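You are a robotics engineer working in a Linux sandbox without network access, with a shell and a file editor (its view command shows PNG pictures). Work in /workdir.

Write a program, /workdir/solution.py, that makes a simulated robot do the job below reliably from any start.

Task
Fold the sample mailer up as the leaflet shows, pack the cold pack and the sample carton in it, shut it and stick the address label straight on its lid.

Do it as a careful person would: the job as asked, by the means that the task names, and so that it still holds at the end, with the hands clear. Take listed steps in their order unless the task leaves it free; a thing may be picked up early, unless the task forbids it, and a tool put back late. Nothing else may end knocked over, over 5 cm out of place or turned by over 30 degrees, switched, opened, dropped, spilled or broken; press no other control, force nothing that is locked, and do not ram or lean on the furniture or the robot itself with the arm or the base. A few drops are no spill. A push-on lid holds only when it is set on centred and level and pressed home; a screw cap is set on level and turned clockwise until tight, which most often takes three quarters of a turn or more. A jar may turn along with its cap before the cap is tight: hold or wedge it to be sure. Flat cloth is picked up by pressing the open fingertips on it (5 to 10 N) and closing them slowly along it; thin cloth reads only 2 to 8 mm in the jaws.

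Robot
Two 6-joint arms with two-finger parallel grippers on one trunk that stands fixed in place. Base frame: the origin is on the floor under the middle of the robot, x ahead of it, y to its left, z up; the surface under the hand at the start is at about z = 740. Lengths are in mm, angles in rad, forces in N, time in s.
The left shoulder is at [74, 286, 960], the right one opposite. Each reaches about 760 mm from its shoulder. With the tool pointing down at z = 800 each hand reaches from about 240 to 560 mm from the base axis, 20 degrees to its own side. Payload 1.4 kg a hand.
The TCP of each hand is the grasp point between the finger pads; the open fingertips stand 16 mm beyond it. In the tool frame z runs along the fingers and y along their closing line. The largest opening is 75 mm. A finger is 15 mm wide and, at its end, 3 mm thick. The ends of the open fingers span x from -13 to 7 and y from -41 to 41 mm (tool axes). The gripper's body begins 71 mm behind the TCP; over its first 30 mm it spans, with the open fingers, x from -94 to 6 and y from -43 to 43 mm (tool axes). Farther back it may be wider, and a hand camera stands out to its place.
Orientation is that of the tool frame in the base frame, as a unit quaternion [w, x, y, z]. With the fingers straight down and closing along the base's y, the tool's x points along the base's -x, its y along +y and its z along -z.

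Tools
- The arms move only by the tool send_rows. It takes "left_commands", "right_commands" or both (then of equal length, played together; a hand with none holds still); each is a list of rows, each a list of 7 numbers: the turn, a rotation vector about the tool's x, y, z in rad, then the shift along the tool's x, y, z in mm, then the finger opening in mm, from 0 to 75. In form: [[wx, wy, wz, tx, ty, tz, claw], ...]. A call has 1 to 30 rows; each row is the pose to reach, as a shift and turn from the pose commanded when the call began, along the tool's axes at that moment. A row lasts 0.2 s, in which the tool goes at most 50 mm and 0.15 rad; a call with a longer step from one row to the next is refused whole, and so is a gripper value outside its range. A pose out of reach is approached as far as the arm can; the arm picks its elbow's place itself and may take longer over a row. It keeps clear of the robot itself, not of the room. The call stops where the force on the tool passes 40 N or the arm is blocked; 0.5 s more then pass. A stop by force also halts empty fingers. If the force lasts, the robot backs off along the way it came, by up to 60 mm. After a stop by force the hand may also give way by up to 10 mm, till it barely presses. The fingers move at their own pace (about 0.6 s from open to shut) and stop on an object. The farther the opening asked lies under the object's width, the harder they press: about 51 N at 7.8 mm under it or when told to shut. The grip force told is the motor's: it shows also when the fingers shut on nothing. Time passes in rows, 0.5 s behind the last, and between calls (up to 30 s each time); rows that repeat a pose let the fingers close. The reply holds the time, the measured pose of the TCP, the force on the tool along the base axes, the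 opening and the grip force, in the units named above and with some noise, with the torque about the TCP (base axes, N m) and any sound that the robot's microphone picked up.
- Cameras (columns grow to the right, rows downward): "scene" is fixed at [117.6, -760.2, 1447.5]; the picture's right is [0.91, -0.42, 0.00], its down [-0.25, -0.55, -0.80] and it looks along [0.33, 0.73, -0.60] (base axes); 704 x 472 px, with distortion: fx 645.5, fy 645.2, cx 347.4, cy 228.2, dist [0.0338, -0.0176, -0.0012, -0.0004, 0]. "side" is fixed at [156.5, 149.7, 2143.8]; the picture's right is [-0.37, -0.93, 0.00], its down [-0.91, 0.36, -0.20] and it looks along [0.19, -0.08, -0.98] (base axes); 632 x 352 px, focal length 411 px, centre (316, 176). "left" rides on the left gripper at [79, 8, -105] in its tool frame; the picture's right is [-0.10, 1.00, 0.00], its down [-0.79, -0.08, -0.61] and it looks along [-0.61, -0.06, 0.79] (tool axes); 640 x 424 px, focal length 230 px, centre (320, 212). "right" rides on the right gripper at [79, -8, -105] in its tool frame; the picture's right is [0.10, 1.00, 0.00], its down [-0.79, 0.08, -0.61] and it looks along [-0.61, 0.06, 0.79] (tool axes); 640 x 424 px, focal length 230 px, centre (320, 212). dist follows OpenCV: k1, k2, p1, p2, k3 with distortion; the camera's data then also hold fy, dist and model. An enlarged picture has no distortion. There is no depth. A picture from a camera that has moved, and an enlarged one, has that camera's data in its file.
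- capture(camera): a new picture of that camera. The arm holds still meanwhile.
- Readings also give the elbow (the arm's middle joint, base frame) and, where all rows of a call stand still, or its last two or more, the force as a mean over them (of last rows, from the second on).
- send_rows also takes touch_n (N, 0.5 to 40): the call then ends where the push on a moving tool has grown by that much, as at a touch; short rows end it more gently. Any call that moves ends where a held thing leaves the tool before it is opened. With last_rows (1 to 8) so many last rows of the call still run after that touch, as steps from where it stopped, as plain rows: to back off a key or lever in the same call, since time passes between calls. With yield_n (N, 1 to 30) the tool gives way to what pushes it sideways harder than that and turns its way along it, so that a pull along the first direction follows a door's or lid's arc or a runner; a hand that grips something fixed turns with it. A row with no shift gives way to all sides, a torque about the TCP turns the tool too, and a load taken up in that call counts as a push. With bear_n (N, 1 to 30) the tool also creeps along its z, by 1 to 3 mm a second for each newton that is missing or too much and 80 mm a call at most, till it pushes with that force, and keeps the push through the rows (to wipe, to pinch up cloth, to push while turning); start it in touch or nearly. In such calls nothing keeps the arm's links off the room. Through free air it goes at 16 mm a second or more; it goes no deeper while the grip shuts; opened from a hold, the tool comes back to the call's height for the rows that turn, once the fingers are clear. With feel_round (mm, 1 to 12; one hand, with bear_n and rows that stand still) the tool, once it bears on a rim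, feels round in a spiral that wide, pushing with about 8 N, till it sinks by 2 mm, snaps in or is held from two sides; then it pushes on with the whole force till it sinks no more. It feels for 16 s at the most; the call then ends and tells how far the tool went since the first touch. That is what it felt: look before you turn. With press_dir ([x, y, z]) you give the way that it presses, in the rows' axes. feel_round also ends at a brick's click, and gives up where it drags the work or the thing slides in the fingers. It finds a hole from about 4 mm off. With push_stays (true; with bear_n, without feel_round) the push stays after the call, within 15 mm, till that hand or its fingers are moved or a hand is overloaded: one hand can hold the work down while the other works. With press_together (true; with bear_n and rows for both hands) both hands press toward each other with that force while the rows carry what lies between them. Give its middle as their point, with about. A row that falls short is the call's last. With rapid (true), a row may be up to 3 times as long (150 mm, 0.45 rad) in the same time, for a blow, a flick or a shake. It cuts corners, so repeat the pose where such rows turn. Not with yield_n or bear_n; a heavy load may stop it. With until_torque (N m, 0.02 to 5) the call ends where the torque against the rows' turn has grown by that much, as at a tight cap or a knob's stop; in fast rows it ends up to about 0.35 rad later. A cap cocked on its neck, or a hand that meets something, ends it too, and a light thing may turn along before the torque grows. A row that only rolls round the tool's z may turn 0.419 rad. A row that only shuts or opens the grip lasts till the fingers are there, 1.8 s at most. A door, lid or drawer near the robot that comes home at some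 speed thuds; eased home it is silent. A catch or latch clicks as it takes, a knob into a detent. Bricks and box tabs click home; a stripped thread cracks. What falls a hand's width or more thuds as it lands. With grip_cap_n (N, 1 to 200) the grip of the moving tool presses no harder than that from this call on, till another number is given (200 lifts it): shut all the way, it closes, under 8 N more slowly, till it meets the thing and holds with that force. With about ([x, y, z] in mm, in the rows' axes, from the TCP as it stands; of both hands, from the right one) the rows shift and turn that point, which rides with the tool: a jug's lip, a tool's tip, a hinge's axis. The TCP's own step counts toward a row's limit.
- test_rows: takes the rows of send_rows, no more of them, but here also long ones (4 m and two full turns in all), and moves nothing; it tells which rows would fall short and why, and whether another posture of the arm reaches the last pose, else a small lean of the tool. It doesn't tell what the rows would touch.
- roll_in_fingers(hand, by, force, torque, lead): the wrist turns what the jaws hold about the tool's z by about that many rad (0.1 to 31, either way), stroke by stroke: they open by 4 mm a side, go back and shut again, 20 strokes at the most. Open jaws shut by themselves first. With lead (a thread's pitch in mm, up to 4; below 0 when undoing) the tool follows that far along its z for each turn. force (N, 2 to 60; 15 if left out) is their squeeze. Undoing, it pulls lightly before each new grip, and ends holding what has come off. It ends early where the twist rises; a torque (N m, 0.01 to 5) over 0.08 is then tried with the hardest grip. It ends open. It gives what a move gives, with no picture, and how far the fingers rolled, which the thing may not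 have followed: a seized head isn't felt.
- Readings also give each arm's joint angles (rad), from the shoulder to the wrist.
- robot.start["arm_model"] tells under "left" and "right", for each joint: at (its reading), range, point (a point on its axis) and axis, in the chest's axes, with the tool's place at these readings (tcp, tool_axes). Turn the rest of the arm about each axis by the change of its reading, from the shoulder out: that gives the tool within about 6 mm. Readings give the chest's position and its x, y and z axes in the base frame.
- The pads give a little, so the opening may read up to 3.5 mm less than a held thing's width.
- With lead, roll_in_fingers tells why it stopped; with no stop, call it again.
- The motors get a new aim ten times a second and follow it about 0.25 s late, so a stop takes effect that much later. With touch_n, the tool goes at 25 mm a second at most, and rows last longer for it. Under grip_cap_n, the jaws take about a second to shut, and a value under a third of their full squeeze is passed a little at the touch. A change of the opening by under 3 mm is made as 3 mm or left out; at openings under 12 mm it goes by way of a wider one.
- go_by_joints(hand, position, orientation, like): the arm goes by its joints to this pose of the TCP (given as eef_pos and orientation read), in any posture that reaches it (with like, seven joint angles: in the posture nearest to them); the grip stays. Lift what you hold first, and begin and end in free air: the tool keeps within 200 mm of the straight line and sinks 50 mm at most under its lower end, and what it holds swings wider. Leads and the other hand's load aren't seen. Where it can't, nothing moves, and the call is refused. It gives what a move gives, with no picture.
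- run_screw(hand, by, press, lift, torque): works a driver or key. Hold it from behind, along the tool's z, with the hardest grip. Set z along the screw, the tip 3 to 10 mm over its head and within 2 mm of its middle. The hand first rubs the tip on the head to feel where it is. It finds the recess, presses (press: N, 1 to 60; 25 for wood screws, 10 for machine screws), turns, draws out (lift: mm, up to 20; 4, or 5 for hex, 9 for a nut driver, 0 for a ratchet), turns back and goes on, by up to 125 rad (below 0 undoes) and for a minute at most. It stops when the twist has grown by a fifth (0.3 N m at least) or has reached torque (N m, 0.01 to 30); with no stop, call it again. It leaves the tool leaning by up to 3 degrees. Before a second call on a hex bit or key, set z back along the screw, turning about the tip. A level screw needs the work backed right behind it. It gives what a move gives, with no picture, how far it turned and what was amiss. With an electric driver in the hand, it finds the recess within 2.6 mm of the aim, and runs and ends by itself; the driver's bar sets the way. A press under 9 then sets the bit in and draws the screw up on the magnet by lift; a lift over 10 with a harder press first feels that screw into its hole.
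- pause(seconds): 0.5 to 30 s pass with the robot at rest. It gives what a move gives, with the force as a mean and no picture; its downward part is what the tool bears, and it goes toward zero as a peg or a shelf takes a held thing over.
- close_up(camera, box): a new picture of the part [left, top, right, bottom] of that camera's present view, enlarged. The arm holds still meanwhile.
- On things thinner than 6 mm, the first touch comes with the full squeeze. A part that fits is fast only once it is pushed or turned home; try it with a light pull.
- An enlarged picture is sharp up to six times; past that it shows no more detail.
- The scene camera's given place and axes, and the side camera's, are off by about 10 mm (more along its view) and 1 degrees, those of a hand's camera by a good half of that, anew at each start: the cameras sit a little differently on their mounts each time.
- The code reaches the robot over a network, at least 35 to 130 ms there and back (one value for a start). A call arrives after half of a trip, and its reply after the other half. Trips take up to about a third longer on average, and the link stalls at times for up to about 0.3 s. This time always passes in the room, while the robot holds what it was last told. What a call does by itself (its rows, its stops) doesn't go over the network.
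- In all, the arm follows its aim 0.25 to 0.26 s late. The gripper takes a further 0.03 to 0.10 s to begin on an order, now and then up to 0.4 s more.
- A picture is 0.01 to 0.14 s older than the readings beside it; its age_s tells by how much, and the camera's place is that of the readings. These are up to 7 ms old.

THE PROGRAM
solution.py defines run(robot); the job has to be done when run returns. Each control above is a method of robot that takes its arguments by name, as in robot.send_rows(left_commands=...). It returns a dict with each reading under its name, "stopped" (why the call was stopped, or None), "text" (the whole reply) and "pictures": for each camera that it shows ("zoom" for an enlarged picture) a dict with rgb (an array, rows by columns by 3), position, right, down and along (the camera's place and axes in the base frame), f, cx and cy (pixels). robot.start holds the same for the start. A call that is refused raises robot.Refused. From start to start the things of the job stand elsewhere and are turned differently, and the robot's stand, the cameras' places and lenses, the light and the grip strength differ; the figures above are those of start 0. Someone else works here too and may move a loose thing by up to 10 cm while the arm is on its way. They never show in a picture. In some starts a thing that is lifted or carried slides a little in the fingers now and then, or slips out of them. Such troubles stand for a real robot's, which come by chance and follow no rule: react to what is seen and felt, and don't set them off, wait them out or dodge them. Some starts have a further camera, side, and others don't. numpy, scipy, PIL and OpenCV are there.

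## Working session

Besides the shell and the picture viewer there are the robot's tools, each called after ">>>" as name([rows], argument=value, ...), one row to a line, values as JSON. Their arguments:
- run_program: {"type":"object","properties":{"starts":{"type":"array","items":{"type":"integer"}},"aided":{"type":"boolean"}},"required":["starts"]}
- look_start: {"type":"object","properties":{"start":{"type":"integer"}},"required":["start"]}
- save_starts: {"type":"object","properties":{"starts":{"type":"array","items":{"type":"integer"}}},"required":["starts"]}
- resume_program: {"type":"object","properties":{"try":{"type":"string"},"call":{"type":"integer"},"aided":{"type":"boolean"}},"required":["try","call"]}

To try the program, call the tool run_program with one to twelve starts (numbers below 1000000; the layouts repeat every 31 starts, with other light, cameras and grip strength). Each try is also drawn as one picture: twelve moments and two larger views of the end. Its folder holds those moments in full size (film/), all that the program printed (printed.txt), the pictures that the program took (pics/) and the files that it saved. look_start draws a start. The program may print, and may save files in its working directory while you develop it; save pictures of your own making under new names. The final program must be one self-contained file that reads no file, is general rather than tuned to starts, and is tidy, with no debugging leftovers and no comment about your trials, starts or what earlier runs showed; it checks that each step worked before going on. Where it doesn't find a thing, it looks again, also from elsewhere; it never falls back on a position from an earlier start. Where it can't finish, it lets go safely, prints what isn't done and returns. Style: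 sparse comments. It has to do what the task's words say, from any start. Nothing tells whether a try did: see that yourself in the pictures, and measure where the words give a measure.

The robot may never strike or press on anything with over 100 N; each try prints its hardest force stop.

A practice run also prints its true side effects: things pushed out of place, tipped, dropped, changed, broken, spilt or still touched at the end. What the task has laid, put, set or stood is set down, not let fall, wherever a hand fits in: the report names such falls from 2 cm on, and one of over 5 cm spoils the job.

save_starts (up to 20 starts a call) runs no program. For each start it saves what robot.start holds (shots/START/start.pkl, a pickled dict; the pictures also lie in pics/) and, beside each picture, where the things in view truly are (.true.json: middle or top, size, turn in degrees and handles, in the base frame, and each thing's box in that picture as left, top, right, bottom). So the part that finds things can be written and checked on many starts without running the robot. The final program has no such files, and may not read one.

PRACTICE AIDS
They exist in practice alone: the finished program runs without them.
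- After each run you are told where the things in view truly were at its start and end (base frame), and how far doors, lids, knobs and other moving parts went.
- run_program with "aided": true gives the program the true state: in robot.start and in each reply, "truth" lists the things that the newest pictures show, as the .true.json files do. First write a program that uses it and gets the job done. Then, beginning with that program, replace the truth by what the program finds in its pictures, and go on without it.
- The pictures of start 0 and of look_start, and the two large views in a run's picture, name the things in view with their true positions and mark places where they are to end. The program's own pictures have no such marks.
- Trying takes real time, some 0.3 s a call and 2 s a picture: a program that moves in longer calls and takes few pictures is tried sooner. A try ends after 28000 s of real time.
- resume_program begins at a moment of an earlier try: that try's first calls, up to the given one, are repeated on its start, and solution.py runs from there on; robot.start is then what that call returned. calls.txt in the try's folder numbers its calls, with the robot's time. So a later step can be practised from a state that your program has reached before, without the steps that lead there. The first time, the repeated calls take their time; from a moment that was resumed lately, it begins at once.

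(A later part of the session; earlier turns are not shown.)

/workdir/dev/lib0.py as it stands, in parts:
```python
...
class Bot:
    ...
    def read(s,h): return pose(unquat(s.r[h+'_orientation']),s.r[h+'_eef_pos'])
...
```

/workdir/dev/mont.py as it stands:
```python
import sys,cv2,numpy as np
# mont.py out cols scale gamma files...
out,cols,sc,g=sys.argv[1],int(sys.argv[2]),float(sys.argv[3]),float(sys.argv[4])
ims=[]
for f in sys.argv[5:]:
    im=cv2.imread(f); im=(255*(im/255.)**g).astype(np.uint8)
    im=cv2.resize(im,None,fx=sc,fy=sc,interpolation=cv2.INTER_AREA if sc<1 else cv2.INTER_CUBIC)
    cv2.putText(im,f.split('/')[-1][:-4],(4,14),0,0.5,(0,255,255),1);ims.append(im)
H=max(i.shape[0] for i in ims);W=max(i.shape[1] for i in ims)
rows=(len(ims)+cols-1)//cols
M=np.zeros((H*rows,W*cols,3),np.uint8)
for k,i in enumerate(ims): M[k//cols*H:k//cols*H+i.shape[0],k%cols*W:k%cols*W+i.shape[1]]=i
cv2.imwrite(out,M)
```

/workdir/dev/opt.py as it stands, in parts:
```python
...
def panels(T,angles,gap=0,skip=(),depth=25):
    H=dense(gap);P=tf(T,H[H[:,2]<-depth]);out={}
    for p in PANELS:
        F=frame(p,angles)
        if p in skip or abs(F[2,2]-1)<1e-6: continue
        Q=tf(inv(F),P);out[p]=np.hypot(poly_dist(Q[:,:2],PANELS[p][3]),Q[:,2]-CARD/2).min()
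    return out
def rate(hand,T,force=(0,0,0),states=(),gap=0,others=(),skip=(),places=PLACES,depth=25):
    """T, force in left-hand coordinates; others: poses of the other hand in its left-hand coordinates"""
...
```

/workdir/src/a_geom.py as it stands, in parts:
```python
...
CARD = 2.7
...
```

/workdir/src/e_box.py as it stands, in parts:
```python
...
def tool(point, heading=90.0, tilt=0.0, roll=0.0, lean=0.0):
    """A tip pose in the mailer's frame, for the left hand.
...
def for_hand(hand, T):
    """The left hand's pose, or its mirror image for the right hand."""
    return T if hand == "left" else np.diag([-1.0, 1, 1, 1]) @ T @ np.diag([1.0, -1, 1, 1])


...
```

```bash
cd /workdir; head -16 runs/035_start16/printed.txt | cut -c1-200; python3 dev/mont.py tmp/a.png 2 0.6 0.7 runs/035_start16/v00*.jpg runs/035_start16/v01*.jpg
```

```text
  BW=19 LBE=40 RBE=0 left goal [-60. 122.   7.] is [-69.1 129.8   8.1] F [-4.6  3.7 -1.5] gap 0.0
  at [-55. 124.  18.] lag [10. -1.  6.] F [0.  0.  1.9] BW=22 LBE=44 RBE=0
  at [-55. 112.  41.] lag [10.  5. 12.] F [ 1.6 -0.4  3.3] BW=44 LBE=38 RBE=0
  at [-55.  81.  59.] lag [ 8. 10.  2.] F [ 2.  -0.7  5.3] BW=94 LBE=20 RBE=0
  at [-55.  54.  59.] lag [ 9. 11.  7.] F [ 2.  -0.2  6.4] BW=112 LBE=20 RBE=-0
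  at [-55.  35.  52.] lag [ 2.  6. -5.] F [ 2.  -0.3  8. ] BW=135 LBE=-1 RBE=-2
  at [-55.  31.  49.] lag [ 3.  4. -3.] F [ 2.  -0.9  7.6] BW=136 LBE=-2 RBE=-2
   right goal [-55.8 -27.1   2.7] is [-57.1 -27.7  -0.9] F [-4.8 -4.7 23.8] gap 0.0
  at [-55.  23.  44.] lag [  5.  -5. -36.] F [ 2.  -2.   8.2] BW=75 LBE=8 RBE=?
  at [-55.  18.  38.] lag [  8.  -3. -35.] F [ 1.9 -2.7  6.8] BW=74 LBE=8 RBE=?
  at [-55.  12.  31.] lag [ 10.  -4. -32.] F [ 2.  -2.8  6.4] BW=74 LBE=8 RBE=?
  at [-55.  10.  28.] lag [ 10.  -4. -28.] F [ 2.  -2.7  6.1] BW=73 LBE=8 RBE=?
  at [-55.  10.  28.] lag [  9.  -2. -26.] F [ 2.  -2.7  5.3] BW=73 LBE=8 RBE=?
flat ([327.0, -3.0, 741.0], -71.0, 0) BW=73 RFE=0 LBE=8 LO=-0 LT=1 LI=1 RO=0 RT=1 RI=-0 LID=0 LW=-0
reloc free [ 22.6 -61.4] 18.1 LBE=8
CK bw 127 77s
```

View /workdir/tmp/a.png

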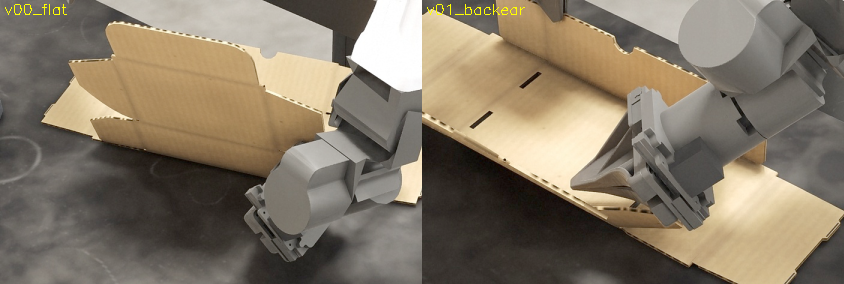

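```bash
cd /workdir; cat > tmp/s2.py <<'E'
exec(open('/workdir/dev/opt.py').read())
for top in (140,148):
  res=[]
  for g in itertools.product((-78,-70,-62),(-35,-22,-10,5),(0,10,20),(54,60,64),(-120,-90,-70,-50,-30)):
    T=tool((g[0],g[1],CARD),*g[2:])
    s,r=rate('right',T,(0,0,-20),places=((380,0),(405,80)))
    if s<0.5: continue
    d=panels(for_hand('right',T),{'front':35,'back':top},0)
    res.append((min(min(d.values())/12,s),g,{k:r[k] for k in('joint','beam','table')},{k:round(d[k]) for k in sorted(d,key=d.get)[:3]}))
  for x in sorted(res,key=lambda t:-t[0])[:6]: print('%.2f'%x[0],*x[1:])
E
python3 tmp/s2.py | sed "s/'//g"
```

```text
0.14 (-70, -10, 10, 60, -70) {joint: 0.13, beam: 46.0, table: 5.0} {right wing: 2, right front ear: 5, lid: 19}
0.09 (-70, -22, 10, 60, -70) {joint: 0.14, beam: 39.0, table: 5.0} {right wing: 1, right front ear: 6, front: 21}
0.09 (-62, -22, 10, 60, -70) {joint: 0.18, beam: 38.0, table: 5.0} {right wing: 1, right front ear: 4, lid: 17}
0.08 (-70, -35, 10, 54, -70) {joint: 0.13, beam: 23.0, table: 16.0} {right wing: 1, right front ear: 10, front: 15}
0.08 (-62, -35, 10, 54, -70) {joint: 0.16, beam: 24.0, table: 16.0} {right wing: 1, right front ear: 3, lid: 12}
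0.07 (-62, -10, 10, 60, -70) {joint: 0.16, beam: 46.0, table: 5.0} {right front ear: 1, right wing: 2, lid: 12}
0.29 (-78, -35, 10, 60, -70) {joint: 0.13, beam: 32.0, table: 5.0} {right wing: 4, right front ear: 9, front: 19}
0.07 (-78, -35, 20, 54, -70) {joint: 0.3, beam: 15.0, table: 16.0} {right wing: 1, tuck: 8, right front ear: 9}
0.05 (-78, -22, 20, 54, -70) {joint: 0.33, beam: 26.0, table: 16.0} {right wing: 1, right front ear: 6, tuck: 9}
0.04 (-78, -10, 20, 60, -70) {joint: 0.32, beam: 25.0, table: 5.0} {right wing: 0, right front ear: 4, lid: 16}
0.04 (-70, -10, 20, 60, -70) {joint: 0.32, beam: 23.0, table: 5.0} {right wing: 0, right front ear: 3, lid: 11}
0.03 (-70, -35, 20, 54, -70) {joint: 0.31, beam: 15.0, table: 16.0} {right wing: 0, tuck: 4, right front ear: 5}
```

```bash
cd /workdir; ls; ls dev src; wc -l src/* dev/*.py | tail -60
```

```text
dev
pics
runs
shots
solution.py
src
start0
tmp
dev:
beam.py
bot0.py
build.py
cal16.pkl
calfit.py
calfit2.py
chk.py
common.py
dry.py
e1.py
e10.py
e11.py
e12.py
e13.py
e14.py
e15.py
e16.py
e17.py
e18.py
e19.py
e2.py
e20.py
e21.py
e22.py
e23.py
e24.py
e25.py
e26.py
e3.py
e4.py
e5.py
e6.py
e7.py
e8.py
e9.py
fr.py
harness.py
kin.py
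kin0.py
lay.py
lib0.py
mont.py
opt.py
outline.py
rect.py
t_find.py
t_push.py
tri.py
vis0.py

src:
a_geom.py
b_arm.py
c_vis.py
d_cal.py
e_box.py
f_room.py
g_bench.py
   184 src/a_geom.py
   180 src/b_arm.py
   168 src/c_vis.py
    93 src/d_cal.py
    71 src/e_box.py
   147 src/f_room.py
    75 src/g_bench.py
    14 dev/beam.py
    35 dev/bot0.py
     8 dev/build.py
    30 dev/calfit.py
    40 dev/calfit2.py
    18 dev/chk.py
    68 dev/common.py
    46 dev/dry.py
    37 dev/e1.py
    13 dev/e10.py
    20 dev/e11.py
    14 dev/e12.py
    13 dev/e13.py
    17 dev/e14.py
    22 dev/e15.py
    15 dev/e16.py
    14 dev/e17.py
    19 dev/e18.py
    37 dev/e19.py
    21 dev/e2.py
    22 dev/e20.py
    31 dev/e21.py
    31 dev/e22.py
    16 dev/e23.py
    10 dev/e24.py
    17 dev/e25.py
    11 dev/e26.py
    26 dev/e3.py
    19 dev/e4.py
    30 dev/e5.py
    20 dev/e6.py
    18 dev/e7.py
    19 dev/e8.py
    41 dev/e9.py
    19 dev/fr.py
    97 dev/harness.py
    40 dev/kin.py
    16 dev/kin0.py
    26 dev/lay.py
   124 dev/lib0.py
    13 dev/mont.py
    46 dev/opt.py
    36 dev/outline.py
    15 dev/rect.py
    10 dev/t_find.py
    26 dev/t_push.py
    12 dev/tri.py
    49 dev/vis0.py
  2259 total
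```

```bash
cd /workdir; cat src/a_geom.py src/b_arm.py
```

```text
"""Folds the sample mailer, packs it, shuts it and sticks the address label on its lid."""
import cv2
import numpy as np
from scipy.optimize import least_squares
from scipy.spatial.transform import Rotation

HANDS = ("left", "right")
SIDE = {"left": 1, "right": -1}
TABLE = 740.0
CARD = 2.7


class Trouble(Exception):
    """A step that could not be done."""


# ---------------------------------------------------------------- geometry

def vec(*v):
    return np.array(v, float)


def unit(v):
    return np.asarray(v, float) / np.linalg.norm(v)


def rot(v):
    return cv2.Rodrigues(np.asarray(v, float))[0]


def rotvec(R):
    return Rotation.from_matrix(R).as_rotvec()


def rx(deg):
    return rot([np.radians(deg), 0, 0])


def ry(deg):
    return rot([0, np.radians(deg), 0])


def rz(deg):
    return rot([0, 0, np.radians(deg)])


def pose(R=np.eye(3), p=(0, 0, 0)):
    T = np.eye(4)
    T[:3, :3], T[:3, 3] = R, p
    return T


def shift(*p):
    return pose(p=p)


def twist(v):
    return pose(rot(v[:3]), v[3:6])


def inv(T):
    return pose(T[:3, :3].T, -T[:3, :3].T @ T[:3, 3])


def tf(T, X):
    return np.asarray(X, float) @ T[:3, :3].T + T[:3, 3]


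def flat(x, y, yaw, z=TABLE):
    return pose(rz(yaw), (x, y, z))


def yaw_of(T):
    return np.degrees(np.arctan2(T[1, 0], T[0, 0]))


def wrap(deg, period=360):
    return (deg + period / 2) % period - period / 2


def between(A, B, s):
    return pose(A[:3, :3] @ rot(s * rotvec(A[:3, :3].T @ B[:3, :3])), A[:3, 3] + s * (B[:3, 3] - A[:3, 3]))


def apart(A, B):
    return np.linalg.norm(B[:3, 3] - A[:3, 3]), np.linalg.norm(rotvec(A[:3, :3].T @ B[:3, :3]))


def line(A, B, step, turn=0.11):
    d, a = apart(A, B)
    n = max(1, int(np.ceil(max(d / step, a / turn))))
    return [between(A, B, (i + 1) / n) for i in range(n)]


# ---------------------------------------------------------------- arm kinematics
# Poses are those of the tip frame: tool axes, origin between the ends of the fingers.

LOW = vec(-2.583, -1.536, 0.035, -1.536, 0.035, -2.059)
HIGH = vec(3.019, 2.059, 3.054, 1.536, 3.107, 2.059)
Q0 = vec(0, 0, np.pi / 2, np.pi / 2, np.pi / 2, 0)
JOINTS = np.array([[0, 0, 0], [20, 0, 0], [20, 0, 264], [265, 0, 324], [265, 0, 250], [265, 0, 214.7]], float)
MASSES = ((1, 1.47, (20, 0, 132)), (2, 0.98, (140, 0, 318)), (3, 0.47, (295, 0, 272)),
          (4, 0.40, (265, 0, 245)), (5, 0.65, (265, 0, 170)))
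DOWN = np.diag([-1.0, 1.0, -1.0])
TIP = shift(0, 0, 16)
STIFFNESS = vec(80, 80, 80, 10, 10, 10)


def shoulder(hand):
    return vec(60, 300 * SIDE[hand], 960)


def links(hand, q):
    """The links' displacements from the reference posture, and the joints' points and axes."""
    s = SIDE[hand]
    axes = np.array([[0, 0, -s], [0, 1, 0], [0, 1, 0], [0, 1, 0], [s, 0, 0], [0, 0, s]], float)
    T, frames, points, dirs = pose(p=shoulder(hand)), [], [], []
    for P, axis, angle in zip(JOINTS, axes, q - Q0):
        points.append(tf(T, P))
        dirs.append(T[:3, :3] @ axis)
        R = rot(axis * angle)
        T = T @ pose(R, P - R @ P)
        frames.append(T)
    return frames, np.array(points), np.array(dirs)


def forward(hand, q):
    return links(hand, q)[0][-1] @ pose(DOWN, (221, 0, 67.7))


def inverse(hand, T):
    s, R = SIDE[hand], T[:3, :3]
    W = T[:3, 3] - 44 * R[:, 0] - 182.3 * R[:, 2] - shoulder(hand)
    azimuth = np.arctan2(W[1], W[0])
    L = rot([0, 0, -azimuth]) @ R @ DOWN
    pitch, lean, roll = np.arctan2(L[0, 2], L[2, 2]), -np.arcsin(np.clip(L[1, 2], -1, 1)), np.arctan2(L[1, 0], L[1, 1])
    r, z = np.hypot(W[0], W[1]) - 20 + 74 * np.sin(pitch), W[2] + 74 * np.cos(pitch)
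    upper, lower = 264, np.hypot(245, 60)
    cosine = (r * r + z * z - upper ** 2 - lower ** 2) / (2 * upper * lower)
    if abs(cosine) > 1:
        return None
    bend = np.arccos(cosine)
    q2 = np.arctan2(r, z) - np.arctan2(lower * np.sin(bend), upper + lower * np.cos(bend))
    q3 = bend - np.arctan2(245, 60)
    return vec(-s * azimuth, q2, q3, pitch - q2 - q3, s * lean, s * roll) + Q0


def margin(hand, T):
    """How far, in rad, the joints stay from their ends (and the elbow from straight) at this pose."""
    q = inverse(hand, T)
    return -1.0 if q is None else min((q - LOW).min(), (HIGH - q).min(), q[2] - 0.45)


def swing(hand, A, B):
    """The poses from A to B with all joints turning evenly."""
    a, b = inverse(hand, A), inverse(hand, B)
    if a is None or b is None:
        raise Trouble(f"the {hand} hand does not reach {B[:3, 3].round()}")
    n = int(max(abs(b - a).max() / 0.11, apart(A, B)[0] / 40)) + 1
    return [forward(hand, a + (b - a) * (i + 1) / n) for i in range(n)]


def gravity(hand, q):
    frames, points, dirs = links(hand, q)
    torque = np.zeros(6)
    for k, mass, centre in MASSES:
        arm = tf(frames[k], centre) - points[:k + 1]
        torque[:k + 1] += 9.81e-3 * mass * (arm[:, 0] * dirs[:k + 1, 1] - arm[:, 1] * dirs[:k + 1, 0])
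    return torque


def jacobian(hand, q):
    """Metres of tip travel per rad, one row a joint."""
    frames, points, dirs = links(hand, q)
    return np.cross(dirs, tf(frames[-1], (221, 0, 67.7)) - points) / 1000


def camera_mount(hand):
    s = SIDE[hand]
    z = unit([-0.6103, -0.0593 * s, 0.79])
    x = vec(-0.0973 * s, 0.9953, 0)
    x = unit(x - z * (x @ z))
    return pose(np.stack([x, np.cross(z, x), z], 1) @ rx(0.08), (79.1, 7.6 * s, -121.1))


# ---------------------------------------------------------------- motion

FLEX = np.radians([0, 0.05, 0.1, 0.38, 0.6, 0])
LASH = np.radians([0.175, 0.11, 0.03, 0.095, 0.125, 0.12])


class Arm:
    """One arm: its calibration, and commands that lead the joints by their friction."""

    def __init__(self, hand):
        self.hand = hand
        self.offsets = np.zeros(6)
        self.base = np.eye(4)
        self.mount = camera_mount(hand)
        self.friction = np.ones(6)
        self.bias = vec(0, -4, 2, 0, 0, 0) / 1000
        self.sense = np.zeros(6)
        self.claw = 75.0
        self.q = self.aim = self.command = self.goal = None
        self.force = np.zeros(3)
        self.gap = 75.0

    def band(self, q):
        return self.friction * vec(7, 3 + 2.2 * abs(gravity(self.hand, q)[1]), 13, 15, 14.5, 15.5) / 1000

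    def error(self, q, sense):
        return self.offsets + FLEX * gravity(self.hand, q) - LASH * sense

    def true(self, q=None):
        q = self.q if q is None else q
        return self.base @ forward(self.hand, q + self.error(q, self.sense))

    def solve(self, T):
        q = inverse(self.hand, inv(self.base) @ T)
        if q is None:
            raise Trouble(f"the {self.hand} hand does not reach {T[:3, 3].round()}")
        return q - self.error(q, 0)

    def lead(self, T, force):
        """The joint command that brings the tip to T and makes it push with the force."""
        q = self.solve(T)
        step = q + LASH * self.sense - self.aim
        self.sense = np.where(step * self.sense < -0.0015, -self.sense, np.where(self.sense == 0, np.sign(step), self.sense))
        q = q + LASH * self.sense
        self.aim = np.where((q - self.aim) * self.sense > 0, q, self.aim)
        self.goal, self.force = T, force
        push = jacobian(self.hand, q) @ force / STIFFNESS
        return np.clip(q + self.band(q) * self.sense + self.bias + push, LOW + 0.005, HIGH - 0.005)

    def shortfall(self):
        """The force that would still be needed to bring the tip to its goal."""
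        J = jacobian(self.hand, self.q)
        give = 1000 * J.T @ (J / STIFFNESS[:, None])
        return np.linalg.solve(give + 1.5 * np.eye(3), (self.goal - self.true())[:3, 3])

    def learn(self, travel):
        """Refines the friction of the joints that have just run freely."""
        lag = self.command - self.q
        wrong = lag - self.band(self.q) * self.sense - self.bias
        ran = (travel * self.sense > 0.02) & (abs(wrong) < 0.02)
        self.friction += np.where(ran, 0.15 * wrong * self.sense * self.friction / self.band(self.q), 0)
        self.bias += np.where(ran, 0.15 * wrong, 0)


class Rig:
    """Both arms and the cameras."""

    def __init__(self, robot):
        self.robot = robot
        self.arms = {hand: Arm(hand) for hand in HANDS}
        self.take(robot.start)
        for hand, arm in self.arms.items():
            arm.aim = arm.command = arm.q
            arm.goal = arm.true()

    def take(self, reply):
        self.reply = reply
        for hand, arm in self.arms.items():
            arm.q = np.delete(reply[hand + "_joint angles"], 2)
            arm.gap = reply[hand + "_finger_gap"]

    def tip(self, hand):
        return self.arms[hand].true()

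    def jump(self, hand, T):
        """Goes by the joints; this also tells the commanded pose anew."""
        arm = self.arms[hand]
        q = arm.solve(T)
        tcp = forward(hand, q) @ inv(TIP)
        self.take(self.robot.go_by_joints(
            hand=hand, position=tcp[:3, 3].tolist(), like=np.insert(q, 2, 0).tolist(),
            orientation=np.roll(Rotation.from_matrix(tcp[:3, :3]).as_quat(), 1).tolist()))
        arm.command, arm.aim, arm.goal, arm.force = q, arm.q, T, np.zeros(3)
        arm.sense = np.sign(q - arm.q)

    def send(self, commands, **options):
        """Plays joint commands, each with an opening, as rows of both hands together."""
        count = max(len(c) for c in commands.values())
        last = {hand: (self.arms[hand].command, self.arms[hand].claw) for hand in commands}
        steps = []
        for i in range(count):
            now = {hand: c[min(i, len(c) - 1)] for hand, c in commands.items()}
            spans = [apart(forward(h, last[h][0]) @ inv(TIP), forward(h, now[h][0]) @ inv(TIP)) for h in now]
            n = int(max(max(d / 46, a / 0.138) for d, a in spans)) + 1
            for k in range(1, n + 1):
                steps.append({h: (last[h][0] + (now[h][0] - last[h][0]) * k / n, now[h][1]) for h in now})
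            last = now
        for i in range(0, len(steps), 30):
            chunk, rows = steps[i:i + 30], {}
            for hand in commands:
                origin = TIP @ inv(forward(hand, self.arms[hand].command))
                moves = [(origin @ forward(hand, s[hand][0]) @ inv(TIP), s[hand][1]) for s in chunk]
                rows[hand + "_commands"] = [[*rotvec(D[:3, :3]).tolist(), *D[:3, 3].tolist(), float(c)] for D, c in moves]
            self.take(self.robot.send_rows(**rows, **options))
            for hand in commands:
                self.arms[hand].command, self.arms[hand].claw = chunk[-1][hand]
            if self.reply["stopped"]:
                print("stopped:", self.reply["stopped"])
                for hand in commands:
                    arm = self.arms[hand]
                    arm.command, arm.aim, arm.goal = arm.q, arm.q, arm.true()
                return False
        return True

    def follow(self, free=False, brace=None, **paths):
        """Moves each named hand through its legs, given as made by to(); the hand named as brace pushes back."""
        options = paths.pop("options", {})
        commands, travel, pushes = {}, {}, []
        for hand, legs in paths.items():
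            arm, rows, claw = self.arms[hand], [], self.arms[hand].claw
            arm.aim = arm.q if free else arm.aim
            for T, step, force, opening, hold in legs:
                T = arm.goal if T is None else T
                claw = claw if opening is None else opening
                begin = arm.force
                poses = line(arm.goal, T, step, min(0.11, 0.02 + 0.006 * step)) if step else swing(hand, arm.goal, T)
                poses = poses if len(poses) > 1 or np.linalg.norm(force - begin) < 4 else poses * 2
                for i, P in enumerate(poses):
                    rows.append((arm.lead(P, begin + (force - begin) * (i + 1) / len(poses)), claw))
                    pushes.append(arm.force)
                rows += rows[-1:] * hold
                pushes += pushes[-1:] * hold
            commands[hand] = rows
            travel[hand] = rows[-1][0] - rows[max(0, len(rows) - 4)][0]
        if brace:
            arm = self.arms[brace]
            commands[brace] = [(arm.lead(arm.goal, vec(*(-0.55 * push[:2]), arm.force[2])), arm.claw) for push in pushes]
        done = self.send(commands, **options)
        if done and free:
            for hand in paths:
                self.arms[hand].learn(travel[hand])
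        return done

    def settle(self, *hands, within=1.0, tries=3):
        """Takes out what is left of the error in free air."""
        for _ in range(tries):
            commands = {}
            for hand in hands:
                arm = self.arms[hand]
                if np.linalg.norm(arm.true()[:3, 3] - arm.goal[:3, 3]) < within:
                    continue
                left = arm.solve(arm.goal) + LASH * arm.sense - arm.q
                turn = (left * arm.sense < 0) & (abs(left) > 0.002)
                arm.sense = np.where(turn, -arm.sense, arm.sense)
                arm.aim = arm.solve(arm.goal) + LASH * arm.sense
                turned = arm.aim + 0.9 * arm.band(arm.q) * arm.sense + arm.bias
                commands[hand] = [(np.where(turn, turned, arm.command + np.clip(left, -0.02, 0.02)), arm.claw)] * 2
            if not commands or not self.send(commands):
                break

    def look(self, camera, box=None):
        reply = self.robot.close_up(camera=camera, box=box) if box else self.robot.capture(camera=camera)
        return View(reply["pictures"]["zoom" if box else camera], camera, self.arms.get(camera))


def to(T=None, step=30, force=(0, 0, 0), claw=None, hold=0):
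    """A leg of a path: its end, mm a row (0: by the joints), the push at its end, the opening, rows of rest."""
    return T, step, vec(*force), claw, hold
```

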